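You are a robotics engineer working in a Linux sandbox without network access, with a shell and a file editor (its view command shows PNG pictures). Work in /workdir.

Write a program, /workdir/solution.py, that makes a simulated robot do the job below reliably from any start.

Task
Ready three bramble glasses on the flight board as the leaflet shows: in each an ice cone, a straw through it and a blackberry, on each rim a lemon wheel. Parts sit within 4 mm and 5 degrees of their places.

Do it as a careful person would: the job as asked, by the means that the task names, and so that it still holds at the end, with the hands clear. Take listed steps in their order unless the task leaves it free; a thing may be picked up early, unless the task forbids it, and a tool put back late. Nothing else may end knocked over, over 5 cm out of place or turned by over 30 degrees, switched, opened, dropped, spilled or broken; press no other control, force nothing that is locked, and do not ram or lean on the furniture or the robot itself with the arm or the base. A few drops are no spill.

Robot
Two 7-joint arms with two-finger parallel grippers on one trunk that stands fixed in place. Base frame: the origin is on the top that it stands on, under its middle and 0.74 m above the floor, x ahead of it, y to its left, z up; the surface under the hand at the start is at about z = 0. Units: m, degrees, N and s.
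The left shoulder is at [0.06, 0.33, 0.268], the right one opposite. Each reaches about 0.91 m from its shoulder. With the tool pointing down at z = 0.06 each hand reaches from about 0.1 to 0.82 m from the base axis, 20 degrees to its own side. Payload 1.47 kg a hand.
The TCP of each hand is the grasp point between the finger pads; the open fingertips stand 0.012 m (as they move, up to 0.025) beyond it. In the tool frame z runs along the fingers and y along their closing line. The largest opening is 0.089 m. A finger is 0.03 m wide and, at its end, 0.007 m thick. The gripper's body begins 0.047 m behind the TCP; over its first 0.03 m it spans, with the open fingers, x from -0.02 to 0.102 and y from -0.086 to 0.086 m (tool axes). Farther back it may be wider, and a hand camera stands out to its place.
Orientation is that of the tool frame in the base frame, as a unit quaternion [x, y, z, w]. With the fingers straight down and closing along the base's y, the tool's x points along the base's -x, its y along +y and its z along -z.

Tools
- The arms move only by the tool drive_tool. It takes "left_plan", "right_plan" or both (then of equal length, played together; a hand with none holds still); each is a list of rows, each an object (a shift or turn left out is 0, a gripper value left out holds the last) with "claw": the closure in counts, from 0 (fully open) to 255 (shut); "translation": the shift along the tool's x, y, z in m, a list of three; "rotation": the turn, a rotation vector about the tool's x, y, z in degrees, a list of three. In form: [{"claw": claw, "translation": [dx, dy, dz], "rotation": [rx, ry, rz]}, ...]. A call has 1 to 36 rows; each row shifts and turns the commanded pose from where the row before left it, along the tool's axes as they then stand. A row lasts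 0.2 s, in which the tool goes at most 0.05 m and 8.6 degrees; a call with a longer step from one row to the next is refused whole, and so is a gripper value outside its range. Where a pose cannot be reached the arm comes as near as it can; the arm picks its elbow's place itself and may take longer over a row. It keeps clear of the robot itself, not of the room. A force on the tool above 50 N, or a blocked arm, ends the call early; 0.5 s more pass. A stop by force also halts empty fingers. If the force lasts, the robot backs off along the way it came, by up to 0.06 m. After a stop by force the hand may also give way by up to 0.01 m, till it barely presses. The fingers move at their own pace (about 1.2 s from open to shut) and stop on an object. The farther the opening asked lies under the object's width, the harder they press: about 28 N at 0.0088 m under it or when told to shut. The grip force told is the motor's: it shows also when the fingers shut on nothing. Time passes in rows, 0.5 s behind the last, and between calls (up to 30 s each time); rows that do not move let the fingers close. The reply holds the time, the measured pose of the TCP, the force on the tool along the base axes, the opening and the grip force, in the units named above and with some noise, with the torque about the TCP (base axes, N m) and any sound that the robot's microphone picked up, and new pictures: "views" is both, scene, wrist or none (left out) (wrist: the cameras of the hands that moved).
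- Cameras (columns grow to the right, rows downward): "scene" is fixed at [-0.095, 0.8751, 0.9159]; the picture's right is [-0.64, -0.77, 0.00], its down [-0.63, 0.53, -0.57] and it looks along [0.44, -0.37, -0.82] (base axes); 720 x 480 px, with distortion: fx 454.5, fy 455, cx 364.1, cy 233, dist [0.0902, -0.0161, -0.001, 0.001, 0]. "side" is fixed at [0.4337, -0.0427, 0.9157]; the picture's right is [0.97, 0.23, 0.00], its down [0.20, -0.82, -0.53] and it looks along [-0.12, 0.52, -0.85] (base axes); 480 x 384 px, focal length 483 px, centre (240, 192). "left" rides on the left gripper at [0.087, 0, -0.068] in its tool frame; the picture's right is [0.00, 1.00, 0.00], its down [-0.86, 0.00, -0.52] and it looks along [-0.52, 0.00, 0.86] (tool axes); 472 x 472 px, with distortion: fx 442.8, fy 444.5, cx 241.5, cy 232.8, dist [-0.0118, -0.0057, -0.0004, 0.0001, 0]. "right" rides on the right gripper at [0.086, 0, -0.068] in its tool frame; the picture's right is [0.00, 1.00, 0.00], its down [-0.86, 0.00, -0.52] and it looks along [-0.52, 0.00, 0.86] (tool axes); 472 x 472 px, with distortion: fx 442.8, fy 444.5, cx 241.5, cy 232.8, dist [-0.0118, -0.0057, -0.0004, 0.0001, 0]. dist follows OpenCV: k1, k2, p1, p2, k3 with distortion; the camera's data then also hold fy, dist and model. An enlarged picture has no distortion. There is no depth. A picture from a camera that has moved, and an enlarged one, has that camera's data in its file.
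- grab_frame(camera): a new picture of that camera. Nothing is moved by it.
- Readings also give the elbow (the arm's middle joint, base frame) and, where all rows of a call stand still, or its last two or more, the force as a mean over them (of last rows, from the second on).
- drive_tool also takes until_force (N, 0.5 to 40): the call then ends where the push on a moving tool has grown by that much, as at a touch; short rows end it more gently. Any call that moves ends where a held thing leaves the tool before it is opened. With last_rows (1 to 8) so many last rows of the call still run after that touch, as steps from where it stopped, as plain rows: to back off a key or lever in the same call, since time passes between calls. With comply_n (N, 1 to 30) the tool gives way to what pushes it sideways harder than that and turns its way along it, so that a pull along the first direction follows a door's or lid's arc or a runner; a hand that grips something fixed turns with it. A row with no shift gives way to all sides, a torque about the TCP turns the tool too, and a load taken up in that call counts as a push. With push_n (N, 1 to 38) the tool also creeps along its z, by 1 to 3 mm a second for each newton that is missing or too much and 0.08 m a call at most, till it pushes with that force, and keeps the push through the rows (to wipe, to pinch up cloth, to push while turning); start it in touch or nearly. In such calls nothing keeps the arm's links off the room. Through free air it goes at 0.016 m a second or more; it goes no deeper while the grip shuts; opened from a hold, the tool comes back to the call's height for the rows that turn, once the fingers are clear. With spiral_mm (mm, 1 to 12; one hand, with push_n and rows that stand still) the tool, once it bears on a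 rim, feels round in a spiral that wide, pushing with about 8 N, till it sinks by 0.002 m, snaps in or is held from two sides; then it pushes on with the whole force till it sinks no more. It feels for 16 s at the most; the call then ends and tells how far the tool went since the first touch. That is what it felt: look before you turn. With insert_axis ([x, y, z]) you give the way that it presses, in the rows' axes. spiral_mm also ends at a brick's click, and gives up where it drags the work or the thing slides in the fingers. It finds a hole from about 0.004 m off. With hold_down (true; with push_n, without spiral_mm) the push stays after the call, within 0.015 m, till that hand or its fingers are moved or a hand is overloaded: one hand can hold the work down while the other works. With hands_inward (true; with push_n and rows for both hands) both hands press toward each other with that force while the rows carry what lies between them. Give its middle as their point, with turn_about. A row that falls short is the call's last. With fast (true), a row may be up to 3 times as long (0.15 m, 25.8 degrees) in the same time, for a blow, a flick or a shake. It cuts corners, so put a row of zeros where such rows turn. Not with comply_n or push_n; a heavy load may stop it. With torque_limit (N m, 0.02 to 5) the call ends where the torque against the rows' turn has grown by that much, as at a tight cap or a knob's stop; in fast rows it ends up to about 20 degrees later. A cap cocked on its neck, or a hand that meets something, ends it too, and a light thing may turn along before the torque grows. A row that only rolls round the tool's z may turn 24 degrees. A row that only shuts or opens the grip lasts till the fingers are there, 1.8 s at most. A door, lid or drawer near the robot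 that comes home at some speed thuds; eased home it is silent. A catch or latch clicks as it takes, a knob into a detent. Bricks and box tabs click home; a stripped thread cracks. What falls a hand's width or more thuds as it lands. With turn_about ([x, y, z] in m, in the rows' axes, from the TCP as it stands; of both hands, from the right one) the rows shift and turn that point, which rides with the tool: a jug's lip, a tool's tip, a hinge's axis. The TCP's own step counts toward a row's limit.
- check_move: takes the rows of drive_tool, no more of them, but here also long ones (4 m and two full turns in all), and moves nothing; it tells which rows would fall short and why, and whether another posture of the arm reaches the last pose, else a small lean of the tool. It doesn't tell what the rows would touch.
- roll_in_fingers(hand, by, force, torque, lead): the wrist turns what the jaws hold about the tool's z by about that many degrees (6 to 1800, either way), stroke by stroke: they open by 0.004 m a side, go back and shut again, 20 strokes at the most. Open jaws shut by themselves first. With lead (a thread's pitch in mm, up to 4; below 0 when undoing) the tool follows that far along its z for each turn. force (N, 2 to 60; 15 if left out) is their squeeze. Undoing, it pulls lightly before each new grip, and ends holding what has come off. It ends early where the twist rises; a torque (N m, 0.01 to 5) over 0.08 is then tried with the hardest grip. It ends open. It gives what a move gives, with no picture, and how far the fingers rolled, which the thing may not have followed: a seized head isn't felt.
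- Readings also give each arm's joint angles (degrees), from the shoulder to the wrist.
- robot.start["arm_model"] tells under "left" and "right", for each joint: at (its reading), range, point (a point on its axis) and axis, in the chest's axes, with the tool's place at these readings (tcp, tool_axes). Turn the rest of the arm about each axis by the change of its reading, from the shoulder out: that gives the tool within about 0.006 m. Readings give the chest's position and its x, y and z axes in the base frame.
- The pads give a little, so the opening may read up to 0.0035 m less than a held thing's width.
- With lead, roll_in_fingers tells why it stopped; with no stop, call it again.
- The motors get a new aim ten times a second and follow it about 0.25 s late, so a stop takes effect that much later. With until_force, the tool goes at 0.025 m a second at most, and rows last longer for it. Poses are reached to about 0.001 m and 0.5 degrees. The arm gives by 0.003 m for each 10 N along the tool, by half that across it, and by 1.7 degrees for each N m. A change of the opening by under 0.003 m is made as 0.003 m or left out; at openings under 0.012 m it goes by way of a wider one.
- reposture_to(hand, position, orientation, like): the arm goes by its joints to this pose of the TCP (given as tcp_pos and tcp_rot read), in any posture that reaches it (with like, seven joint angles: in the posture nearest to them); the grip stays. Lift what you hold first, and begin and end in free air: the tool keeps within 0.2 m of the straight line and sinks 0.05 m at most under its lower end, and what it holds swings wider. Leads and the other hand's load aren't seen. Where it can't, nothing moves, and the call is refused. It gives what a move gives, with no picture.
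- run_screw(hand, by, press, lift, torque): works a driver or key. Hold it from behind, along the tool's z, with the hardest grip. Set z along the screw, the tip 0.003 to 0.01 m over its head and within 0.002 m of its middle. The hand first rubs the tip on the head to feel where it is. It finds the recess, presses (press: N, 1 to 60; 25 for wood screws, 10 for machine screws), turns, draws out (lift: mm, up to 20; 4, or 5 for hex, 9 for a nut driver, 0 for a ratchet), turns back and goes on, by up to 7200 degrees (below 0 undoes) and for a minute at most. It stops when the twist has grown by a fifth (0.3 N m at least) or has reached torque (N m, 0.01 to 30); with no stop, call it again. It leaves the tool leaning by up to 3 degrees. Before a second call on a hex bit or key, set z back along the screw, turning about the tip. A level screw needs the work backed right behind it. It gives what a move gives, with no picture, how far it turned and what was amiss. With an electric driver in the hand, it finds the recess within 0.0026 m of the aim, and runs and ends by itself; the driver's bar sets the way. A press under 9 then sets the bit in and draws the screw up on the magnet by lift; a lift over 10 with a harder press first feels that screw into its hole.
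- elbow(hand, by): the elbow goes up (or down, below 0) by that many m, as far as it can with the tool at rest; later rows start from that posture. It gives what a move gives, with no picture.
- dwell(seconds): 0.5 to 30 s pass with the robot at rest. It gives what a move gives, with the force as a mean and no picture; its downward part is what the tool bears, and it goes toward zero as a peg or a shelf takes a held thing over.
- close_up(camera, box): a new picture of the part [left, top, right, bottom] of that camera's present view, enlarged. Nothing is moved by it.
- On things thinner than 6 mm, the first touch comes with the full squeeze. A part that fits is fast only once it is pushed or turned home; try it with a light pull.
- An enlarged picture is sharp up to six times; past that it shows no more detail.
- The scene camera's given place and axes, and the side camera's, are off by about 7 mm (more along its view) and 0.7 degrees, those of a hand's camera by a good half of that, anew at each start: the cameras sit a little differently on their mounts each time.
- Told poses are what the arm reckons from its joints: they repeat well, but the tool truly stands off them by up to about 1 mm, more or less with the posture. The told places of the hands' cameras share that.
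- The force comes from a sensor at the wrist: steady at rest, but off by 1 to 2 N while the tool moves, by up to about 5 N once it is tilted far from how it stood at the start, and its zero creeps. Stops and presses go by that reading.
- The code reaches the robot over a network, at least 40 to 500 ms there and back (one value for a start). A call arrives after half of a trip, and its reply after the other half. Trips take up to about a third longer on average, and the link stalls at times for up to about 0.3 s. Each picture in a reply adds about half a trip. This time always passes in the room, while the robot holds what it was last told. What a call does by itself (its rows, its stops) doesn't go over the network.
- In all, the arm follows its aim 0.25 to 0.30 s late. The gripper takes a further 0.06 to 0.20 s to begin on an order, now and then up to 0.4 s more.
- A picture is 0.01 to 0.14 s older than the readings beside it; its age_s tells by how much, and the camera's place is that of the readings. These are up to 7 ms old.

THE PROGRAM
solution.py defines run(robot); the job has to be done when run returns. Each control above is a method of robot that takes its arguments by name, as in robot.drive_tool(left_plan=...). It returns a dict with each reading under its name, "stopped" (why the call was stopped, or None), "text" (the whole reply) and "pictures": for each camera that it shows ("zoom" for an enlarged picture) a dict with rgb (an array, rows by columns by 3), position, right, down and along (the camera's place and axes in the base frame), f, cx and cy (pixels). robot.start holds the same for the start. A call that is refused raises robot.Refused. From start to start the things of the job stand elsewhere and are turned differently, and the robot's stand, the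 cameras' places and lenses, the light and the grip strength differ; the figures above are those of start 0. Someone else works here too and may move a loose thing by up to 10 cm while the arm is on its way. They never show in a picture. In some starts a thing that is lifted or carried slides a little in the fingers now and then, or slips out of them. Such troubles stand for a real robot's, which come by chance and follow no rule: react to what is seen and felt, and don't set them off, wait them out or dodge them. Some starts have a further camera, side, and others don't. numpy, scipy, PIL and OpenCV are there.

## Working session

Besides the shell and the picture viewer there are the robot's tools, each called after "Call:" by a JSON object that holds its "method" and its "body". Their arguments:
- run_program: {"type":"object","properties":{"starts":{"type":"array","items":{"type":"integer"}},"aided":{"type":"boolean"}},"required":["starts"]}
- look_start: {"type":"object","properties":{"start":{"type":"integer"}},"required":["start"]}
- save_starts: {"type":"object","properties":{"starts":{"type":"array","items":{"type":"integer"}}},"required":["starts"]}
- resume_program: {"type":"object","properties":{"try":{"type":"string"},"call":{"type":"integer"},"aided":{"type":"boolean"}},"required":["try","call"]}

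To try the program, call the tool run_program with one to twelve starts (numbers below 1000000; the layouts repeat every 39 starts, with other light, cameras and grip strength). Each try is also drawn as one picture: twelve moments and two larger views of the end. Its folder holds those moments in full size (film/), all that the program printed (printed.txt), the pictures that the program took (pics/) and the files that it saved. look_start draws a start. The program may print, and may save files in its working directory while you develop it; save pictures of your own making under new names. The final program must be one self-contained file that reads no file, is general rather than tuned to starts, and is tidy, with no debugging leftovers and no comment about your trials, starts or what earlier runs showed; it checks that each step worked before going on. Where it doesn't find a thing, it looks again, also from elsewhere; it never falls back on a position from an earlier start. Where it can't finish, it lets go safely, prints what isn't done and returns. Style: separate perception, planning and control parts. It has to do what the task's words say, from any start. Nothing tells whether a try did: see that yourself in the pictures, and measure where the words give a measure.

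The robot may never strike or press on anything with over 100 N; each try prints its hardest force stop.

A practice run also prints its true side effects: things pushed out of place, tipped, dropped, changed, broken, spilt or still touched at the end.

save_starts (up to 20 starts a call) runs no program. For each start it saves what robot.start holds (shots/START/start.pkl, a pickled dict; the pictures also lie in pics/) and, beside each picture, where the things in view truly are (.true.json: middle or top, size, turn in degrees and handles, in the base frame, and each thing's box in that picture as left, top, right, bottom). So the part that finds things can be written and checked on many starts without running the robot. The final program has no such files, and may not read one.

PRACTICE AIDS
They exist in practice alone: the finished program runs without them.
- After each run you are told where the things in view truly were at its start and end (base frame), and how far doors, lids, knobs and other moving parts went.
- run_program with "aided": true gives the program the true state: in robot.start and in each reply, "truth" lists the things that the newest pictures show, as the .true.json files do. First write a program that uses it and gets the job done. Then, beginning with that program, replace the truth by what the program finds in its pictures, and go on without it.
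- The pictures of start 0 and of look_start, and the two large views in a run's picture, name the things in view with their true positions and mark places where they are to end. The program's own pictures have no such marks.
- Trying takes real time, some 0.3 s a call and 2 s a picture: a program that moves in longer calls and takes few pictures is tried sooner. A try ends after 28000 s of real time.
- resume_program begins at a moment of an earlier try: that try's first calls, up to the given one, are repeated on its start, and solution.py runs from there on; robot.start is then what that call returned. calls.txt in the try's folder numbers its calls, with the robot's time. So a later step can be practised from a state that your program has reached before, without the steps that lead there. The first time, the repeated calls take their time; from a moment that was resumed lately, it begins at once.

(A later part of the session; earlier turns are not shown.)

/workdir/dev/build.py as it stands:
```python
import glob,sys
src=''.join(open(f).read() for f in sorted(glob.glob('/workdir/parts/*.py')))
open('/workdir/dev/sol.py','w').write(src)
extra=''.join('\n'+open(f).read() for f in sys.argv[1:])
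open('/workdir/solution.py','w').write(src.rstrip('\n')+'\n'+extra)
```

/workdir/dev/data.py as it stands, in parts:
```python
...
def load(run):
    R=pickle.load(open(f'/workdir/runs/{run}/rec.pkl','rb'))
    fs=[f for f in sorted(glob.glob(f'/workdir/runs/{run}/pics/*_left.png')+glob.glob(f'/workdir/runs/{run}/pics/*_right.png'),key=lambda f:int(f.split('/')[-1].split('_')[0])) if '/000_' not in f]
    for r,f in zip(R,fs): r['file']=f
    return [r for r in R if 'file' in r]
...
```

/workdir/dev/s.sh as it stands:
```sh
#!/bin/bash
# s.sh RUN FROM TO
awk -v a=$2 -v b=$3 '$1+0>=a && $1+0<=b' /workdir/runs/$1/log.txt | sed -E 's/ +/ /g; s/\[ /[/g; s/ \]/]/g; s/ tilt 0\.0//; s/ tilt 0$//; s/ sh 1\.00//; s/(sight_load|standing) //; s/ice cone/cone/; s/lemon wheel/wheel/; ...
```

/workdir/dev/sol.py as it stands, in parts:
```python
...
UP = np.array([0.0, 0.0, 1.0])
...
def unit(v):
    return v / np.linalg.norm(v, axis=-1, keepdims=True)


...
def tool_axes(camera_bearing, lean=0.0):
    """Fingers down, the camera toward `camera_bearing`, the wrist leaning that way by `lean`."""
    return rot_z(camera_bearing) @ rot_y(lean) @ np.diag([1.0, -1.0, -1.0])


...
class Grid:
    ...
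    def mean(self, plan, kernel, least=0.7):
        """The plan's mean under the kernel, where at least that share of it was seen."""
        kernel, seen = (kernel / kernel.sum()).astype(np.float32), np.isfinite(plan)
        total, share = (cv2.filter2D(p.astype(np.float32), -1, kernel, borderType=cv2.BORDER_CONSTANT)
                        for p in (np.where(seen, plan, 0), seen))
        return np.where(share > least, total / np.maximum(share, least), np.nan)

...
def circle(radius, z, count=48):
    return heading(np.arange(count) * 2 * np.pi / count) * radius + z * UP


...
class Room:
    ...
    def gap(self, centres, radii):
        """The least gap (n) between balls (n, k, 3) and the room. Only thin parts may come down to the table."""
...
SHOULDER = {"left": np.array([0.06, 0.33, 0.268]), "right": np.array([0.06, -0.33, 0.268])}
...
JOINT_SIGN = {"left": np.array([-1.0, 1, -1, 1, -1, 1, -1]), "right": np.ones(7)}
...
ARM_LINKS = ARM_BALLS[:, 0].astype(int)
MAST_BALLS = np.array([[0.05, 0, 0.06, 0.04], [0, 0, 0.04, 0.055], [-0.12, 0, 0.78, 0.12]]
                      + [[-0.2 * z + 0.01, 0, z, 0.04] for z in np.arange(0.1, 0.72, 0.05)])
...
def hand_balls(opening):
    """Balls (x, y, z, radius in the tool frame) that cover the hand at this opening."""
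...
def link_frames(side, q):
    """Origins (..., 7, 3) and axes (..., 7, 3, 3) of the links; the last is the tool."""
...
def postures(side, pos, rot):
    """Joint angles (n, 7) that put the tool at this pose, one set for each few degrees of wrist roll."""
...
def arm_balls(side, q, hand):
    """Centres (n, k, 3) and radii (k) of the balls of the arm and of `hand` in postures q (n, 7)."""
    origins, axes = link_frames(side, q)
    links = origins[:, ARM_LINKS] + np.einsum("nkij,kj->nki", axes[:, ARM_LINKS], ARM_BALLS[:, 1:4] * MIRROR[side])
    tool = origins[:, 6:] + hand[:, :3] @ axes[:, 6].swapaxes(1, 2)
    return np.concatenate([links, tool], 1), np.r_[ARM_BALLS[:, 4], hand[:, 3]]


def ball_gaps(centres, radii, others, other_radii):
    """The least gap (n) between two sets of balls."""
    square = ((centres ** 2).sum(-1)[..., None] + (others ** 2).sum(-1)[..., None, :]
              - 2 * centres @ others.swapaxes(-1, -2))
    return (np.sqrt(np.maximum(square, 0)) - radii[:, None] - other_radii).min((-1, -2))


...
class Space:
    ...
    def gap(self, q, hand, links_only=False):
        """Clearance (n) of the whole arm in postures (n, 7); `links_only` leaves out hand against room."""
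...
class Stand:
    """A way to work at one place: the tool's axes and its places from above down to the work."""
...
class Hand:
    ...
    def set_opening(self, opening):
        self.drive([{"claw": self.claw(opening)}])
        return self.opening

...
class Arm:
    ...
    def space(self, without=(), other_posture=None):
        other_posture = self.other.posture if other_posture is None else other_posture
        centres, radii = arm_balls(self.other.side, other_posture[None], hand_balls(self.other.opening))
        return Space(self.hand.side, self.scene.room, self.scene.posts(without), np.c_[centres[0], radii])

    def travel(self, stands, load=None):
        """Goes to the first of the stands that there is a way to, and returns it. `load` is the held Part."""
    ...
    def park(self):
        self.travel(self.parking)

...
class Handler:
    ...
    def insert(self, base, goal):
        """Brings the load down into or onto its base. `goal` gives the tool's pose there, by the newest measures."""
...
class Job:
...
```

View /workdir/runs/059_start73/film.png

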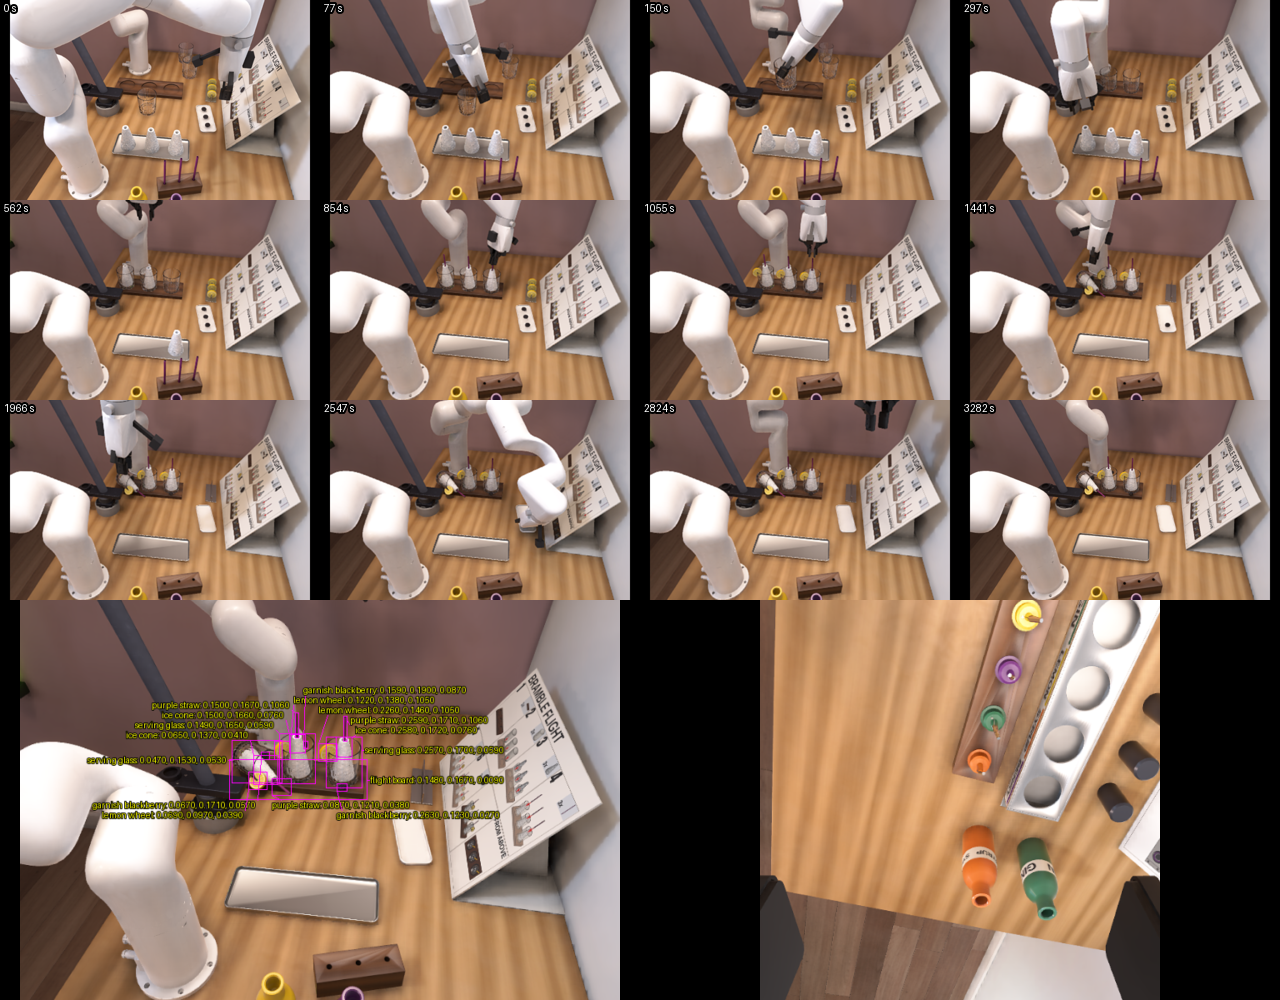

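```bash
cd /workdir; python3 - <<'E'
import re,pickle,numpy as np
np.set_printoptions(precision=1,suppress=True,linewidth=170)
s=pickle.load(open('shots/34/start.pkl','rb')); m=s['arm_model']['left']; J=m['joints'] if isinstance(m,dict) and 'joints' in m else m
print([j['range'] for j in J] if isinstance(J,list) else J)
D=[]
for l in open('runs/059_start73/log.txt'):
    if 'OFFPOSTURE' in l:
        a,b=[np.array(x.split(),float) for x in re.findall(r'\[([^\]]*)\]',l)]; D.append(np.r_[int(l[:5]),a,b])
D=np.array(D); np.save('dev/off.npy',D)
for lo,hi in ((-180,0),(0,60),(60,100),(100,120),(120,135),(135,145),(145,150),(150,155),(155,158),(158,161),(161,175)):
    k=(D[:,1]>=lo)&(D[:,1]<hi)
    if k.any(): print(lo,hi,k.sum(),'dq1 pct',np.percentile(D[k,8],[0,10,50,90,100]))
big=np.abs(D[:,8:]).max(1)>9
print(D[big][:22])
E
dev/s.sh 059_start73 1040 1500 120 | grep -E "!!|SETBACK|MISFIT|SHIFT|closed|feel|SETDOWN|tilt [0-9]{2}$" | head -24
```

```text
{'at': [-59.71, -23.74, 50.57, 123.87, 19.03, 72.73, 162.54], 'range': [[-175.0, 175.0], [-116.0, 118.0], [-175.0, 175.0], [-3.0, 181.0], [-175.0, 175.0], [-95.0, 178.0], [-175.0, 175.0]], 'point': [[0.06, 0.33, 0.0], [0.06, 0.33, 0.0], [0.0005, 0.2282, 0.2682], [0.0509, 0.2341, 0.2817], [0.3911, 0.3149, 0.2496], [0.3911, 0.3149, 0.2496], [0.4635, 0.3377, 0.1525]], 'axis': [[0.0, 0.0, -1.0], [-0.8635, 0.5043, 0.0], [0.203, 0.3476, -0.9154], [-0.1919, 0.9309, 0.3109], [-0.9104, -0.2872, 0.2978], [-0.3009, 0.9536, -0.0004], [0.0008, 0.0007, 1.0]], 'slides': [False, False, False, False, False, False, False], 'tcp': [0.4634, 0.3376, 0.0027], 'tool_axes': [[-1.0, -0.0009, 0.0008], [-0.0009, 1.0, -0.0007], [-0.0008, -0.0007, -1.0]]}
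-180 0 14 dq1 pct [2.2 2.8 3.  3.1 4. ]
0 60 71 dq1 pct [-6.5 -4.1 -1.3  4.2 29.2]
60 100 41 dq1 pct [-7.3 -4.3 -2.8 -1.3  9.1]
100 120 13 dq1 pct [-6.2 -5.7 -4.3 -3.2 -3.1]
120 135 10 dq1 pct [-53.5 -10.7  -4.2  -2.1   2.6]
135 145 8 dq1 pct [-7.5 -6.5 -4.9 -2.9 -2.4]
145 150 1 dq1 pct [-6.5 -6.5 -6.5 -6.5 -6.5]
150 155 4 dq1 pct [-6.1 -5.9 -4.4 -2.5 -2.2]
155 158 11 dq1 pct [-7.6 -7.4 -5.8 -4.5 -3.5]
158 161 49 dq1 pct [-20.   -7.7  -5.9  -3.8  -3. ]
161 175 37 dq1 pct [-38.6  -7.4  -5.4  -3.2  -2.4]
[[ 106.   159.7  -53.7  -44.7   90.   -22.4  114.   -54.   -20.    14.5   -2.3    1.2   14.4   -5.3  -16.6]
 [1007.   162.2  -84.5  -38.   117.1  -28.2   98.    17.5  -38.6   30.9   -3.2    2.2   32.5   -9.8  -35.7]
 [1024.    20.5    4.5   17.9  109.4   12.1   71.8 -116.    10.1   -0.1  -10.5   -0.2    0.9    0.4   -0.6]
 [1097.    23.7    0.7   52.8  118.3   -6.    48.1   20.    29.2   -0.3  -29.3    0.2    0.6   -0.2   -0.6]
 [1691.   158.    -0.4 -105.    92.1   -9.3  123.9   21.3  -11.    -0.2   11.1   -0.     0.    -0.1    0. ]
 [2036.   158.7  -49.8  -50.8   80.1  -60.2  128.2   26.5  -14.4   12.9   -6.7    2.    14.4  -12.5   -8.7]
 [2084.    69.9    3.   -27.7  103.3    6.3   60.9  -20.     9.1    0.1   -9.4    0.1    0.8   -0.1   -0.7]
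 [2345.   134.1   -1.1  -58.3  116.3    3.2   50.8  -16.   -53.5    0.6   53.2   -0.1    1.3    0.2   -0.9]]
1106 SETBACK in bring NoWay the arm finds no way there
1108 SETBACK in bring NoWay the arm finds no way there
1126 feel False [-0.3 -0.1 -0.2] [-1.1 0.2 0.2] lean -15
1152 closed 22.4 mm 1.0 N lean -15 t=1532
1158 !! reposture_to stopped (left hand): the arm was blocked (upper arm on something outside); the commanded pose is no
1158 SETBACK in travel Setback the left arm was stopped: stopped (left hand): the arm was blocked (upper arm on somethin
1158 SETBACK in put Setback the left arm was stopped: stopped (left hand): the arm was blocked (upper arm on something o
1158 SETBACK in bring Setback the left arm was stopped: stopped (left hand): the arm was blocked (upper arm on something
1166 feel False [-0.7 -0.4 0.3] [-0.8 0.5 1.] lean -15
1168 SETDOWN [436.3 -28.8 13.]
1183 feel False [1. -0.8 0.7] [-0.9 0.6 0.8] lean -15
1204 closed 22.4 mm 0.5 N lean -15 t=1601
1212 v251 insert glass q 0.09 sh 0.65 UNC moved [3.8 -7.7 0.] ERR [-4.9 1.8 6.] tilt 81
1212 SETBACK in insert Missing a glass was not found
1212 SETBACK in put Missing a glass was not found
1212 SETBACK in bring Missing a glass was not found
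1213 !! reposture_to stopped (left hand): the arm was blocked (upper arm on something outside); the commanded pose is no
1213 SETBACK in travel Setback the left arm was stopped: stopped (left hand): the arm was blocked (upper arm on somethin
1213 SETBACK in set_down Setback the left arm was stopped: stopped (left hand): the arm was blocked (upper arm on someth
1222 feel False [0.6 0.7 -0.4] [-1.3 0.5 0.8] lean -15
1224 SETDOWN [435.6 -29.3 13.]
1239 feel False [0.2 0.6 0.6] [-0.8 0. 0.7] lean -15
1255 closed 22.0 mm 0.9 N lean -15 t=1667
1263 v257 insert glass q 0.11 sh 0.88 UNC moved [-5.3 4.9 0.] ERR [-14. 14.4 6.] tilt 81
```

```bash
cd /workdir; python3 - <<'E'
import sys; sys.path.insert(0,'/workdir/dev')
from data import *
R=load('059_start73'); last=None
for r in R:
    g=[t for t in r['truth'] if t['name']=='serving glass' and t['centre'][0]<.1 and t['centre'][1]>.1]
    if g and r['n']>800:
        s=g[0]['tilt']>5
        if s!=last: print(r['n'],r['tag'],g[0]['centre'],g[0]['tilt'],'prev',prev if last is not None else '')
        last=s; prev=r['n']
E
cat > dev/probe.py <<'E'
import pickle
def run(robot):
    j=Job(robot); j.scene.room.wall_y=.93; j.idle.arm.park(); arm=j.worker.arm; hand=j.worker.hand; D=[]; rng=np.random.default_rng(1)
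    _rep=Hand.reposture
    def rep(s,q):
        a=s.posture
        try: _rep(s,q); D.append((a,q,s.posture,0))
        except Refusal: D.append((a,q,s.posture,1)); raise
        except Setback: D.append((a,q,s.posture,2)); raise
    Hand.reposture=rep; balls=hand_balls(.03); hand.set_opening(.03)
    while len(D)<1100:
        pos=np.array([rng.uniform(0,.42),rng.uniform(0,.7),rng.uniform(.26,.38)]); rot=tool_axes(rng.uniform(0,6.3),rng.uniform(-.7,.7))
        q=postures('left',pos,rot)
        if not len(q): continue
        q=q[arm.space().gap(q,balls)>.002]; q=q[link_frames('left',q)[0][:,3,2]>.3]
        k=rng.choice([0,0,0,1,2,4,6,6,-1]); q=q[np.abs(q[:,k])>np.radians(70 if k==1 else 135)] if k>=0 else q
        if not len(q): continue
        try: arm.travel([Stand(rot,[pos],posture=q[rng.integers(len(q))])])
        except Setback as e: pass
    pickle.dump(D,open('rep.pkl','wb')); print(len(D),Counter(d[3] for d in D))
E
python3 dev/build.py dev/probe.py
```

```text
805 take/bring/work [0.038, 0.162, 0.059] 0 prev 
1019 set_down/put_back/free_hand [0.047, 0.153, 0.053] 81 prev 1013
```

Call:
{"method": "run_program", "body": {"starts": [0], "aided": true}}

```text
start 0: the program ran to its end; ended at 2475 s after 1113 calls; force stops 0; side effects: none; picture: runs/060_start0/film.png
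truly, at the start (base frame, m): flight board middle [0.223, 0.578, 0.009], turned 133.0 degrees; serving glass middle [0.193, 0.843, 0.048], turned 82.0 degrees; ice cone middle [0.28, 0.293, 0.054], turned -88.0 degrees; purple straw middle [0.425, 0.192, 0.088], turned -90.0 degrees; garnish blackberry middle [0.459, 0.494, 0.013], turned -10.0 degrees; lemon wheel middle [0.443, 0.65, 0.032], turned 27.0 degrees; serving glass middle [0.465, 0.779, 0.048], turned 56.0 degrees; ice cone middle [0.37, 0.295, 0.054], turned -18.0 degrees; purple straw middle [0.47, 0.192, 0.088], turned -90.0 degrees; garnish blackberry middle [0.459, 0.448, 0.013], turned -1.0 degrees; lemon wheel middle [0.464, 0.61, 0.032], turned 27.0 degrees; serving glass middle [0.328, 0.805, 0.048], turned -157.0 degrees; ice cone middle [0.46, 0.298, 0.054], turned 52.0 degrees; purple straw middle [0.515, 0.192, 0.088], turned -90.0 degrees; garnish blackberry middle [0.459, 0.402, 0.013], turned 8.0 degrees; lemon wheel middle [0.484, 0.57, 0.032], turned 27.0 degrees
truly, at the end (base frame, m): flight board middle [0.223, 0.578, 0.009], turned 133.0 degrees; serving glass middle [0.193, 0.843, 0.048], turned 82.0 degrees; ice cone middle [0.28, 0.293, 0.054], turned -88.0 degrees; purple straw middle [0.425, 0.192, 0.088], turned -90.0 degrees; garnish blackberry middle [0.459, 0.494, 0.013], turned -10.0 degrees; lemon wheel middle [0.443, 0.65, 0.032], turned 27.0 degrees; serving glass middle [0.465, 0.779, 0.048], turned 56.0 degrees; ice cone middle [0.37, 0.295, 0.054], turned -18.0 degrees; purple straw middle [0.47, 0.192, 0.088], turned -90.0 degrees; garnish blackberry middle [0.459, 0.448, 0.013], turned -1.0 degrees; lemon wheel middle [0.464, 0.61, 0.032], turned 27.0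 degrees; serving glass middle [0.328, 0.805, 0.048], turned -157.0 degrees; ice cone middle [0.46, 0.298, 0.054], turned 52.0 degrees; purple straw middle [0.515, 0.192, 0.088], turned -90.0 degrees; garnish blackberry middle [0.459, 0.402, 0.013], turned 8.0 degrees; lemon wheel middle [0.484, 0.57, 0.032], turned 27.0 degrees
1102 Counter({0: 1095, 1: 7})
```

```bash
cd /workdir; dev/s.sh 059_start73 1004 1020 170 | grep -v "^ *10[01][0-9] v" ; cat > dev/t39.py <<'E'
from data import *
np.set_printoptions(precision=1)
D=pickle.load(open('/workdir/runs/060_start0/rep.pkl','rb'))
A,Q,Gt=(np.array([d[k] for d in D if d[3]==0]) for k in range(3)); dq=np.degrees(Gt-Q); Qd=np.degrees(Q)
el=np.linalg.norm(link_frames('left',Q)[0][:,3]-link_frames('left',Gt)[0][:,3],axis=1)*1000
c0,_=arm_balls('left',Q,hand_balls(.03)); c1,_=arm_balls('left',Gt,hand_balls(.03)); mv=np.linalg.norm(c0-c1,axis=2)[:,3:].max(1)*1000
print('ball move pct',np.percentile(mv,[50,75,90,95,99,100]))
m=np.minimum(Qd-np.array([-175,-116,-175,-3,-175,-95,-175]),np.array([175,118,175,181,175,178,175])-Qd)
for k in (0,1,2,3,4,5,6):
    o=np.delete(m,k,1).min(1)>30
    print('q%d'%(k+1),*['| <%d n%d %.0f/%.0f'%(hi,s.sum(),np.median(mv[s]),mv[s].max()) for lo,hi in ((0,10),(10,15),(15,20),(20,25),(25,30),(30,40),(40,60),(60,200)) for s in [o&(m[:,k]>=lo)&(m[:,k]<hi)] if s.any()])
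for i in np.argsort(-mv)[:16]: print('%3.0f'%mv[i],Qd[i].round(),dq[i].round(),'from',np.degrees(A[i]-Q[i]).round())
E
cd dev; python3 t39.py
```

```text
1006 OFFPOSTURE [133.3 -33.3 -56.4 132.2 -23.3 78.8 -17.3] got [-4.2 3.1 2.9 0.2 2.9 -1.2 -3.]
1007 OFFPOSTURE [162.2 -84.5 -38. 117.1 -28.2 98. 17.5] got [-38.6 30.9 -3.2 2.2 32.5 -9.8 -35.7]
1008 OFFPOSTURE [159.7 -46.2 -19.8 145.7 20.6 111.5 -20.6] got [-4.3 1.1 3. -0. 0.9 1.1 -2.7]
1009 OFFPOSTURE [164.4 -14.1 -1.6 123.2 -3.9 83.3 -39.5] got [-2.4 0.4 2.1 -0.4 0.5 0.3 -0.4]
1010 OFFPOSTURE [161.3 -56.7 -16.6 143.4 -19.7 98.1 -2.4] got [-5.9 1.2 3.2 0.4 2.3 -1.5 -3.7]
1011 OFFPOSTURE [160.7 -99.7 -33.6 164. -36. 112.7 35.2] got [-6.8 4. 1.1 0.8 2.1 -4.3 -5.6]
1012 travel cost 7.6 put
1014 !! drive_tool stopped in row 4 (left hand): the arm was blocked (upper arm on something outside); the commanded pose is now the measured one [] [45.8 184.6 156.7]
1014 SETBACK in move Setback the left hand was stopped: stopped in row 4 (left hand): the arm was blocked (upper arm on something outside); the commanded pose is now the 
1014 SETBACK in insert Setback the left hand was stopped: stopped in row 4 (left hand): the arm was blocked (upper arm on something outside); the commanded pose is now th
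1014 SETBACK in put Setback the left hand was stopped: stopped in row 4 (left hand): the arm was blocked (upper arm on something outside); the commanded pose is now the m
1014 SETBACK in bring Setback the left hand was stopped: stopped in row 4 (left hand): the arm was blocked (upper arm on something outside); the commanded pose is now the
1015 OFFPOSTURE [151.9 -56.1 -67. 163.1 -72.2 79.5 40.2] got [-3.3 5.2 2.5 0.5 2.3 -5.2 -1.6]
1019 SETBACK in set_down Dropped a part has slipped out of the fingers
ball move pct [  7.5  16.1  25.3  34.4 181.9 581.4]
q1 | <10 n15 14/83 | <15 n12 16/35 | <20 n26 9/206 | <25 n24 9/152 | <30 n18 11/33 | <40 n70 13/220 | <60 n87 6/220 | <200 n508 5/245
q2 | <25 n1 31/31 | <30 n7 47/182 | <40 n25 19/220 | <60 n83 16/220 | <200 n557 5/245
q3 | <10 n7 5/28 | <15 n38 7/32 | <20 n21 7/295 | <25 n25 11/55 | <30 n22 11/45 | <40 n45 12/220 | <60 n86 8/166 | <200 n534 5/245
q4 | <25 n2 5/9 | <30 n2 3/4 | <40 n13 8/27 | <60 n139 8/220 | <200 n513 5/245
q5 | <60 n1 3/3 | <200 n664 6/245
q6 | <20 n1 8/8 | <25 n3 7/11 | <30 n7 15/38 | <40 n46 9/171 | <60 n187 6/245 | <200 n432 5/220
q7 | <10 n4 7/16 | <15 n6 10/32 | <20 n23 6/33 | <25 n17 9/30 | <30 n19 6/35 | <40 n52 9/53 | <60 n77 9/166 | <200 n536 5/245
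581 [-155.  -92.  -18.  128.  -46.  160.  148.] [ 169.   16.   47.   13.   71.  -70. -136.] from [ 43.  36.  19.  -4.  43. -26. -94.]
547 [ -37.   81.  162.  117.  -31.  136. -157.] [  -8. -146. -141.    3.   57.  -14.  223.] from [-10. -25. -26.  -1.   1. -29. 121.]
402 [-148.   61.  156.   91.  -27.  144.   80.] [  28.  -99. -139.    6.   37.  -18.  -99.] from [  49.  -51.  -62.   10.   14.  -27. -107.]
295 [-21.  63. 160.  92.  15. 137.  -2.] [-83. -27.   4.  -7.  -1.  20. -83.] from [ 56. -23.   5.  17. -35. -43.  41.]
251 [141. -92. -14. 132. -30. 148. 148.] [-49.  14.  -4.   6.  -1. -26. -45.] from [-61.  27.  19.  -2.   9. -14. -37.]
245 [  4. -50.   2. 114. -48. 133. -87.] [ -83.   14.   24.  -15.  204. -227.  143.] from [-44.  35.  51.  -0.   4.  -5.  58.]
220 [-128.   81. -144.  136.   -3.   93. -101.] [ 39. -24.  -9.  -2. -22.  10.  34.] from [ 17. -30.  41. -37.  -3.  12.  30.]
220 [140. -68.  -1. 122. -27. 120.  67.] [ -49.   25.    5.  -13.  197. -215. -214.] from [-22.  58. -67.  -5.  33.  -1. -15.]
206 [158. -55.  -1. 107. -52. 124.  53.] [ -59.   26.    9.  -22.  205. -220. -208.] from [-14.  27.  54.   1.  13.  -9.   7.]
205 [-112.   61. -137.   87.   37.   88.   41.] [ 45. -35.   6.   2. -53.  -8.  35.] from [ -1. -46.  58.   5. -32.  24.  -2.]
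182 [   3.   85.  146.  106.  -35.  155. -124.] [-32. -23. -10.   6.  -0. -22. -37.] from [ 23. -55. -85.  -3.  15. -16.   9.]
182 [ 73. -89.  16. 147. -13. 104.  56.] [ 34.   9.  -4.  -2. -11.  11.  28.] from [-60.  32.  -9. -21.  25.   8.   7.]
174 [ 77. -69. -34.  91. -37. 128. -41.] [-35.  24. -10.   4.  23. -16. -30.] from [-34.  15.  31.  20.  46. -17. 182.]
171 [ 61. -51.  22.  68. -11. 144. -59.] [ 47.  18.  11.  -5. -12.  12.  46.] from [ 22.  27. -67.  -9. -20. -20. -31.]
166 [-127.   68.  131.   78.  -37.  116.  128.] [-22. -32. -24.   3.  35. -12. -28.] from [  23.  -19.    5.   16.    9.   -5. -125.]
155 [149. -89. -35. 107. -57. 148.  40.] [-25.  22. -14.   4.  10. -24. -21.] from [-14.  38. -10. -28.  13.  -9. -25.]
```

```bash
cd /workdir/dev; cat > t40.py <<'E'
from data import *
import matplotlib; matplotlib.use('Agg'); import matplotlib.pyplot as plt
E
python3 -c "import matplotlib" 2>&1 | tail -1; cat > t40.py <<'E'
from data import *
np.set_printoptions(precision=2)
D=pickle.load(open('/workdir/runs/060_start0/rep.pkl','rb'))
A,Q,Gt=(np.array([d[k] for d in D if d[3]==0]) for k in range(3))
def null(q):
    o,a=link_frames('left',q); ja=np.stack([a[:,k,:,2-k%2] for k in range(7)],1)*JOINT_SIGN['left'][:,None]
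    J=np.concatenate([np.cross(ja,o[:,6:]-o),ja],2); u,s,v=np.linalg.svd(J); return u[:,:,6],s[:,5]
n,smin=null(Q); d=np.sum((Gt-Q)*n,1); ok=np.abs(Gt-Q).max(1)<.2
print('zero drift share',np.mean(np.abs(d)<.004))
for name,F in (('rest',np.c_[n,np.sum(n*Q,1)]),('rest+w',np.c_[n,n*Q]),('rest+w+cur',np.c_[n,n*Q,np.sum(n*(A-Q),1)]),('cubic',np.c_[n,n*Q,n*Q**3])):
    r=least_squares(lambda x:F[ok]@x-d[ok],np.zeros(F.shape[1]),loss='soft_l1',f_scale=.005); e=F@r.x-d
    print(name,r.x*100,'res pct deg',np.degrees(np.percentile(np.abs(e[ok]),[50,75,90])),'raw',np.degrees(np.percentile(np.abs(d[ok]),[50,75,90])))
    if name=='rest': g=F@r.x; print('rest',np.degrees(-r.x[:7]/r.x[7]))
im=np.full((500,700,3),255,np.uint8)
for a,b in zip(np.degrees(g),np.degrees(np.sign(d)*np.linalg.norm(Gt-Q,axis=1))): cv2.circle(im,(int(350+a*25),int(250-np.clip(b,-24,24)*10)),2,(0,0,0),-1)
cv2.line(im,(0,250),(700,250),(255,0,0)); cv2.line(im,(350,0),(350,500),(255,0,0)); Image.fromarray(im).save('/workdir/pics/m1.png')
E
python3 t40.py
```

```text
ModuleNotFoundError: No module named 'matplotlib'
zero drift share 0.0410958904109589
rest [-0.39  1.88 -0.4   8.53  0.02  5.09  0.38 -5.67] res pct deg [0.26 0.8  3.53] raw [3.07 6.17 8.5 ]
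rest [-3.99 19.04 -4.09 86.16  0.19 51.43  3.87]
rest+w [-0.34  1.94 -0.33 13.51  0.03  3.84  0.34 -5.65 -5.92 -5.67 -9.52 -4.89 -5.43 -5.67] res pct deg [0.26 0.81 3.52] raw [3.07 6.17 8.5 ]
rest+w+cur [-0.31  1.85 -0.3  13.63  0.03  3.69  0.3  -5.62 -5.79 -5.66 -9.46 -4.87 -5.3  -5.64  0.21] res pct deg [0.27 0.81 3.51] raw [3.07 6.17 8.5 ]
cubic [-0.31  1.89 -0.3   7.8   0.04  3.13  0.32 -5.55 -5.82 -5.51 -4.77 -4.99 -4.79 -5.64 -0.02 -0.08 -0.03 -0.42  0.09 -0.06 -0.01] res pct deg [0.26 0.81 3.51] raw [3.07 6.17 8.5 ]
```

View /workdir/pics/m1.png

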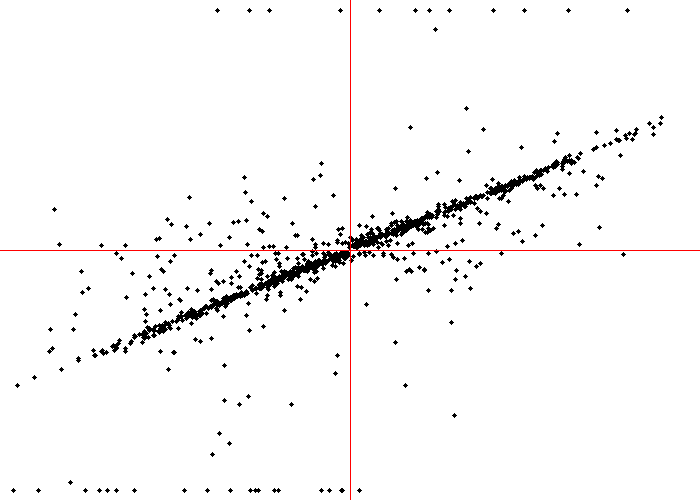

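```bash
cd /workdir/dev; cat > t41.py <<'E'
from data import *
import re
np.set_printoptions(precision=2)
D=pickle.load(open('/workdir/runs/060_start0/rep.pkl','rb'))
A,Q,Gt=(np.array([d[k] for d in D if d[3]==0]) for k in range(3))
def null(q):
    o,a=link_frames('left',q); ja=np.stack([a[:,k,:,2-k%2] for k in range(7)],1)*JOINT_SIGN['left'][:,None]
    J=np.concatenate([np.cross(ja,o[:,6:]-o),ja],2); u,s,v=np.linalg.svd(J); return u[:,:,6],s[:,5]
REST=np.radians([-4,19,-4,86,0,51,4])
def feats(Q,A=None):
    n,smin=null(Q); pred=.0567*np.sum(n*(REST-Q),1); o,a=link_frames('left',Q)
    c,r=arm_balls('left',Q,hand_balls(.03)); link=np.r_[ARM_LINKS,np.full(len(hand_balls(.03)),6)]
    F=dict(pred=np.abs(pred),smin=smin,wrist=np.linalg.norm(o[:,4,:2]-SHOULDER['left'][:2],axis=1),tcp=np.linalg.norm(o[:,6,:2]-SHOULDER['left'][:2],axis=1),elz=o[:,3,2],wz=o[:,4,2],q2=Q[:,1],q6=Q[:,5],q4=Q[:,3],
      mast=ball_gaps(c[:,link>=2],r[link>=2],MAST_BALLS[:,:3],MAST_BALLS[:,3]),up=ball_gaps(c[:,link==6],r[link==6],c[:,link<=2],r[link<=2]),
      n1=np.abs(n[:,0]),n2=np.abs(n[:,1]),n5=np.abs(n[:,4]))
    if A is not None: F['move']=np.abs(A-Q).max(1)
    return F,pred
F,pred=feats(Q,A); dist=np.linalg.norm(Gt-Q,axis=1); bad=dist>np.abs(pred)*1.25+np.radians(4); print(bad.sum(),len(bad))
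for k,v in F.items():
    rank=v.argsort().argsort()/len(v); print(k.ljust(6),'auc %.2f'%rank[bad].mean(),'bad',np.percentile(v[bad],[0,10,50,90,100]),'good',np.percentile(v[~bad],[1,10,50,90,99]))
B=np.radians([[159.7,-53.7,-44.7,90,-22.4,114,-54],[162.2,-84.5,-38,117.1,-28.2,98,17.5],[163.1,-79.9,-19.9,97.4,-2,146.8,46.5],[159,-87.1,-15.9,100.4,-32.8,108,15.7],[157.4,-78.3,-33.3,118.8,-28.5,92.9,9.1],[161.8,-93,-33.6,159.7,-35.9,104.4,0],[157,-104,-42.8,141.8,-23.3,122.2,-6.3],[158.7,-49.8,-50.8,80.1,-60.2,128.2,26.5]])
G,_=feats(B); print({k:G[k] for k in ('smin','wrist','pred')})
for lo,hi in ((0,.02),(.02,.04),(.04,.06),(.06,.08),(.08,.1),(.1,.13),(.13,1)):
    s=(F['smin']>=lo)&(F['smin']<hi); print('smin',lo,hi,s.sum(),bad[s].sum())
E
python3 t41.py
```

```text
55 1095
pred   auc 0.51 bad [0.01 0.01 0.07 0.17 0.23] good [0.   0.01 0.06 0.14 0.21]
smin   auc 0.59 bad [0.01 0.11 0.17 0.2  0.21] good [0.02 0.07 0.15 0.2  0.21]
wrist  auc 0.44 bad [0.01 0.15 0.31 0.4  0.43] good [0.04 0.13 0.32 0.43 0.5 ]
tcp    auc 0.41 bad [0.04 0.13 0.26 0.38 0.44] good [0.08 0.17 0.31 0.45 0.58]
elz    auc 0.29 bad [0.3  0.31 0.43 0.56 0.56] good [0.32 0.4  0.51 0.56 0.56]
wz     auc 0.66 bad [0.48 0.53 0.64 0.73 0.82] good [0.43 0.49 0.57 0.71 0.82]
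q2     auc 0.48 bad [-1.61 -1.52  0.02  1.46  1.61] good [-1.53 -0.99  0.25  1.11  1.48]
q6     auc 0.68 bad [1.3  1.64 2.14 2.58 2.78] good [0.83 1.35 1.91 2.39 2.63]
q4     auc 0.44 bad [1.18 1.44 1.9  2.32 2.56] good [1.04 1.52 1.98 2.42 2.74]
mast   auc 0.59 bad [0.02 0.09 0.27 0.4  0.45] good [0.03 0.08 0.23 0.34 0.41]
up     auc 0.41 bad [0.05 0.11 0.18 0.25 0.34] good [0.06 0.11 0.2  0.3  0.36]
n1     auc 0.48 bad [0.17 0.49 0.62 0.7  0.77] good [0.04 0.26 0.63 0.74 0.79]
n2     auc 0.46 bad [0.   0.03 0.32 0.43 0.6 ] good [0.01 0.06 0.29 0.59 0.69]
n5     auc 0.42 bad [0.   0.04 0.21 0.39 0.59] good [0.01 0.07 0.26 0.47 0.61]
move   auc 0.56 bad [0.4  0.49 1.04 1.96 3.78] good [0.19 0.49 0.98 1.69 3.25]
{'smin': array([0.14, 0.19, 0.16, 0.16, 0.19, 0.16, 0.2 , 0.12]), 'wrist': array([0.31, 0.3 , 0.29, 0.31, 0.25, 0.14, 0.26, 0.34]), 'pred': array([0.11, 0.15, 0.14, 0.15, 0.15, 0.17, 0.15, 0.16])}
smin 0 0.02 14 2
smin 0.02 0.04 34 1
smin 0.04 0.06 37 0
smin 0.06 0.08 71 1
smin 0.08 0.1 97 1
smin 0.1 0.13 149 7
smin 0.13 1 693 43
```

```bash
cd /workdir/dev; cat >> t41.py <<'E'
print('-----')
np.set_printoptions(precision=0)
o,a=link_frames('left',Q); og,ag=link_frames('left',Gt)
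def path(a,b):
    t=link_frames('left',np.linspace(a,b,21))[0][:,6]; L=t[-1]-t[0]; s=np.clip((t-t[0])@L/(L@L+1e-9),0,1)
    return np.linalg.norm(t-t[0]-s[:,None]*L,axis=1).max()*1000,(min(t[0,2],t[-1,2])-t[:,2].min())*1000
for i in sorted(np.where(bad)[0],key=lambda i:o[i,3,2]):
    if np.linalg.norm(o[i,3]-og[i,3])>.035: print(np.degrees(Q[i]),'el',(o[i,3]-SHOULDER['left'])*1000,'->',(og[i,3]-SHOULDER['left'])*1000,'wr',(o[i,4]-SHOULDER['left'])*1000,'dev %.0f sink %.0f'%path(A[i],Q[i]))
for lo,hi in ((.3,.33),(.33,.36),(.36,.4),(.4,.45),(.45,.5),(.5,1)):
    s=(F['elz']>=lo)&(F['elz']<hi); print('elz',lo,hi,s.sum(),bad[s].sum())
E
python3 t41.py | sed -n '/-----/,$p' | sed -E 's/\.//g; s/ +/ /g; s/\[ /[/g'
```

```text
-----
[-7 92 -150 108 73 152 -148] el [289 64 33] -> [279 -26 100] wr [249 238 336] dev 7 sink 0
[-22 92 154 129 -58 143 -68] el [283 87 35] -> [226 172 89] wr [198 -94 324] dev 29 sink 2
[70 -91 -40 119 -45 119 -40] el [-69 287 36] -> [-114 263 80] wr [168 274 295] dev 21 sink 0
[-155 -92 -18 128 -46 160 148] el [261 -138 39] -> [-272 41 114] wr [91 -169 345] dev 78 sink 0
[141 -92 -14 132 -30 148 148] el [236 177 40] -> [25 277 107] wr [162 17 343] dev 28 sink 0
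[139 91 -155 144 27 112 -168] el [-207 -210 42] -> [-251 -139 80] wr [38 -141 285] dev 9 sink 0
[129 -90 -35 123 -35 148 44] el [206 210 44] -> [143 243 94] wr [277 -3 314] dev 55 sink 0
[149 -89 -35 107 -57 148 40] el [266 124 47] -> [177 191 144] wr [341 -64 335] dev 7 sink 0
[-138 88 135 123 -41 111 136] el [-190 224 49] -> [-209 194 85] wr [63 305 279] dev 34 sink 3
[73 -89 16 147 -13 104 56] el [-99 275 58] -> [71 269 105] wr [-95 15 294] dev 10 sink 0
[52 -85 -43 109 -60 134 -116] el [-148 251 62] -> [-169 226 95] wr [77 351 312] dev 24 sink 0
[-151 -85 45 117 21 117 64] el [271 -106 64] -> [185 -162 168] wr [291 156 297] dev 38 sink 0
[3 85 146 106 -35 155 -124] el [286 -46 70] -> [228 81 173] wr [230 -237 359] dev 43 sink 2
[-62 86 161 134 -22 121 164] el [152 246 70] -> [46 274 106] wr [143 23 341] dev 13 sink 0
[171 -85 -29 125 -45 128 44] el [288 18 72] -> [264 83 111] wr [155 -162 343] dev 33 sink 0
[-128 81 -144 136 -3 93 -101] el [-200 203 87] -> [-19 220 200] wr [-195 -83 290] dev 53 sink 0
[31 80 -141 107 54 133 80] el [258 -118 89] -> [205 -159 145] wr [312 106 354] dev 34 sink 4
[-37 81 162 117 -31 136 -157] el [236 156 94] -> [-161 -185 169] wr [190 -12 399] dev 23 sink 0
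[165 -73 -39 143 -36 95 160] el [268 36 124] -> [224 93 172] wr [44 -199 258] dev 32 sink 0
[-127 68 131 78 -37 116 128] el [-125 231 141] -> [-111 125 246] wr [31 425 388] dev 34 sink 0
[77 -69 -34 91 -37 128 -41] el [-29 259 144] -> [-109 148 234] wr [167 273 435] dev 41 sink 0
[-129 66 135 92 -41 123 119] el [-132 219 152] -> [-146 183 184] wr [82 345 399] dev 59 sink 3
[-73 68 152 125 13 86 -51] el [99 236 152] -> [52 235 175] wr [175 -30 368] dev 23 sink 0
[140 -68 -1 122 -27 120 67] el [193 163 158] -> [-3 161 251] wr [19 11 422] dev 43 sink 0
[-83 65 142 90 -43 124 20] el [61 241 163] -> [-14 202 218] wr [264 169 441] dev 27 sink 0
[-95 65 149 110 -34 130 -64] el [5 248 165] -> [-30 232 184] wr [201 98 415] dev 37 sink 0
[156 -64 -32 75 -56 156 32] el [235 75 167] -> [173 118 211] wr [330 -64 475] dev 13 sink 0
[24 -64 -35 106 -27 129 -105] el [-210 128 167] -> [-212 95 186] wr [2 255 417] dev 48 sink 0
[67 -63 -39 92 -31 122 -50] el [-64 236 170] -> [-110 147 235] wr [162 263 438] dev 10 sink 0
[-112 61 -137 87 37 88 41] el [-124 207 174] -> [2 107 278] wr [-326 88 436] dev 73 sink 0
[-21 63 160 92 15 137 -2] el [231 67 176] -> [-17 132 266] wr [194 -75 495] dev 75 sink 0
[-148 61 156 91 -27 144 80] el [-186 141 184] -> [84 -116 261] wr [-37 212 494] dev 41 sink 0
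[54 -58 -45 80 -50 137 -127] el [-105 207 186] -> [-117 145 232] wr [81 338 453] dev 11 sink 0
[77 58 -144 112 25 74 94] el [82 -214 189] -> [6 -190 229] wr [235 20 401] dev 60 sink 0
[158 -55 -1 107 -52 124 53] el [195 78 210] -> [7 98 281] wr [-10 -10 481] dev 51 sink 0
[72 -48 51 106 -26 123 121] el [-100 174 220] -> [-37 130 265] wr [-310 -62 372] dev 26 sink 0
[61 -51 22 68 -11 144 -59] el [-113 164 222] -> [10 125 270] wr [-200 102 556] dev 46 sink 0
[4 -50 2 114 -48 133 -87] el [-190 13 229] -> [-4 -136 265] wr [83 -19 448] dev 44 sink 0
[-23 -2 89 111 -31 104 -40] el [12 -52 293] -> [-31 -71 287] wr [151 -370 242] dev 8 sink 0
elz 03 033 35 10
elz 033 036 39 7
elz 036 04 54 3
elz 04 045 129 16
elz 045 05 224 8
elz 05 1 614 11
```

```bash
cd /workdir/dev; cat >> t41.py <<'E'
print('=====')
np.set_printoptions(precision=2)
harm=bad&(np.linalg.norm(o[:,3]-og[:,3],axis=1)>.03); rise=o[:,4,2]-o[:,3,2]
for lo,hi in ((-1,0),(0,.1),(.1,.15),(.15,.18),(.18,.2),(.2,.22),(.22,.24),(.24,.27),(.27,.3),(.3,1)):
    s=(rise>=lo)&(rise<hi); print('rise',lo,hi,s.sum(),bad[s].sum(),harm[s].sum())
ob=link_frames('left',B)[0]; print(ob[:,4,2]-ob[:,3,2])
Dm=np.load('off.npy'); oo=link_frames('left',np.radians(Dm[:,1:8]))[0]; r=oo[:,4,2]-oo[:,3,2]; print(np.c_[r,np.abs(Dm[:,8:]).max(1)][r>.17].T)
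# the elbow against the line from shoulder to wrist
ax=unit(o[:,4]-o[:,0]); e=o[:,3]-o[:,0]; e-=ax*np.sum(e*ax,1)[:,None]; up=unit(UP-ax*ax[:,2:]); sw=np.degrees(np.arccos(np.sum(unit(e)*up,1)))
for name,v in (('swivel',sw/100),('e_z',e[:,2]),('rise',rise)):
    rank=v.argsort().argsort()/len(v); print(name,'auc %.3f'%rank[harm].mean(),np.percentile(v[harm],[0,5,10,50,90,95,100]),np.percentile(v[~bad],[1,10,50,90,99]))
E
python3 t41.py | sed -n '/=====/,$p'
```

```text
=====
rise -1 0 260 6 1
rise 0 0.1 324 2 0
rise 0.1 0.15 125 4 2
rise 0.15 0.18 100 1 1
rise 0.18 0.2 57 0 0
rise 0.2 0.22 58 5 4
rise 0.22 0.24 49 6 3
rise 0.24 0.27 52 13 13
rise 0.27 0.3 37 10 9
rise 0.3 1 33 8 8
[0.24 0.26 0.33 0.34 0.26 0.17 0.25 0.24]
[[ 0.24  0.24  0.19  0.23  0.19  0.19  0.19  0.27  0.29  0.26  0.22  0.18  0.17  0.2   0.2   0.18  0.17  0.23  0.21  0.19  0.26  0.19  0.19  0.19  0.2   0.2   0.2
   0.2   0.25  0.2   0.2   0.2   0.2   0.23  0.19  0.2   0.2   0.2   0.2   0.34  0.17  0.19  0.23  0.18  0.24  0.26  0.23  0.2   0.17  0.21  0.21  0.25  0.23  0.2
   0.18  0.18  0.18  0.19  0.21  0.17  0.21  0.19  0.21  0.2   0.17  0.19  0.17  0.19  0.24  0.18]
 [20.    6.1   7.5   5.1   7.6   7.7   7.5   5.6   3.1   6.1   6.3   6.1   5.9   4.8   3.4   4.6   7.3   6.2   4.6   4.3  38.6   6.8   6.1   7.    3.    2.8   3.
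   3.    2.1   2.9   3.1   2.9   2.9   6.3   6.7   3.1   3.    2.9   2.9   7.6   7.4   4.4   4.5   8.3  14.4   4.6   3.5   4.7   3.2   5.6   5.4   5.4   2.4   3.1
   4.5   2.6   2.5   5.2   3.9   3.    5.4   3.8   6.2   4.    6.3   5.9   7.4   3.9   4.2   8.3 ]]
swivel auc 0.854 [0.02 0.07 0.64 1.14 1.34 1.4  1.69] [0.01 0.05 0.35 0.93 1.44]
e_z auc 0.105 [-0.11 -0.09 -0.09 -0.03  0.04  0.06  0.19] [-0.06 -0.01  0.11  0.18  0.22]
rise auc 0.881 [-0.05  0.14  0.2   0.26  0.31  0.31  0.33] [-0.11 -0.04  0.08  0.23  0.32]
```

```bash
cd /workdir/dev; cat >> t41.py <<'E'
print('#####')
n,_=null(Q); d=np.sum((Gt-Q)*n,1)
Q2,d2=np.radians(Dm[:,1:8]),np.radians(Dm[:,8:]); n2,_=null(Q2); d2=np.sum(d2*n2,1)
for rest in ([-4,19,-4,86,0,51,4],[0,19,0,86,0,51,0],[0,1,0,89,0,41.5,0]):
    for k in (.0567,.06):
        r=np.radians(rest); print(rest,k,np.degrees(np.percentile(np.abs(k*np.sum(n*(r-Q),1)-d),[25,50,75])),np.degrees(np.percentile(np.abs(k*np.sum(n2*(r-Q2),1)-d2),[25,50,75])))
m=o[:,3,2]-(o[:,0,2]+o[:,4,2])/2
for name,v in (('mid',-m),('rise',rise),('mix',rise-e[:,2]),('mix2',rise-.5*e[:,2])):
    print(name,*['%d%%: %.3f harm %d'%(p,np.percentile(v,p),harm[v<np.percentile(v,p)].sum()) for p in (60,70,75,80,85,90)],harm.sum())
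for b in ([132.4,-60.8,-39.2,120.1,-15.3,93.3,-11.2],[135.8,-59.8,-33,114.3,-24.5,127.5,6.3],[141.1,-69.4,-37.2,140.3,-17.7,101.7,10.3],[122.3,-51.8,-33.9,116.7,1.5,83.5,-20],[139.5,-64,-33.7,124.6,-11.7,95.1,-10.6],[144.2,-82.6,-46.2,140.1,-19.1,115.2,-20.2],[153.9,-95.7,-32.5,164.8,-33.9,108.4,29.6]):
    c,r=arm_balls('left',np.radians(b)[None],hand_balls(.03)); y=(c[0,:,1]+r)[:11]; print(y.argmax(),'%.3f'%y.max(),end='; ')
E
python3 t41.py | sed -n '/#####/,$p'
```

```text
#####
[-4, 19, -4, 86, 0, 51, 4] 0.0567 [0.12 0.28 1.06] [0.3  0.54 3.28]
[-4, 19, -4, 86, 0, 51, 4] 0.06 [0.15 0.34 1.1 ] [0.22 0.55 3.27]
[0, 19, 0, 86, 0, 51, 0] 0.0567 [0.12 0.28 1.07] [0.27 0.53 3.29]
[0, 19, 0, 86, 0, 51, 0] 0.06 [0.14 0.34 1.1 ] [0.24 0.52 3.24]
[0, 1, 0, 89, 0, 41.5, 0] 0.0567 [0.33 0.62 1.17] [0.38 0.65 3.31]
[0, 1, 0, 89, 0, 41.5, 0] 0.06 [0.31 0.67 1.31] [0.17 0.52 3.26]
mid 60%: -0.047 harm 2 70%: -0.016 harm 3 75%: 0.001 harm 4 80%: 0.021 harm 6 85%: 0.034 harm 8 90%: 0.048 harm 14 41
rise 60%: 0.133 harm 1 70%: 0.167 harm 4 75%: 0.184 harm 4 80%: 0.204 harm 5 85%: 0.223 harm 8 90%: 0.249 harm 15 41
mix 60%: 0.059 harm 2 70%: 0.120 harm 4 75%: 0.151 harm 4 80%: 0.186 harm 5 85%: 0.221 harm 7 90%: 0.264 harm 11 41
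mix2 60%: 0.095 harm 2 70%: 0.144 harm 4 75%: 0.167 harm 4 80%: 0.196 harm 4 85%: 0.221 harm 8 90%: 0.253 harm 9 41
4 0.541; 4 0.531; 4 0.529; 4 0.544; 4 0.527; 4 0.528; 4 0.499; 
```

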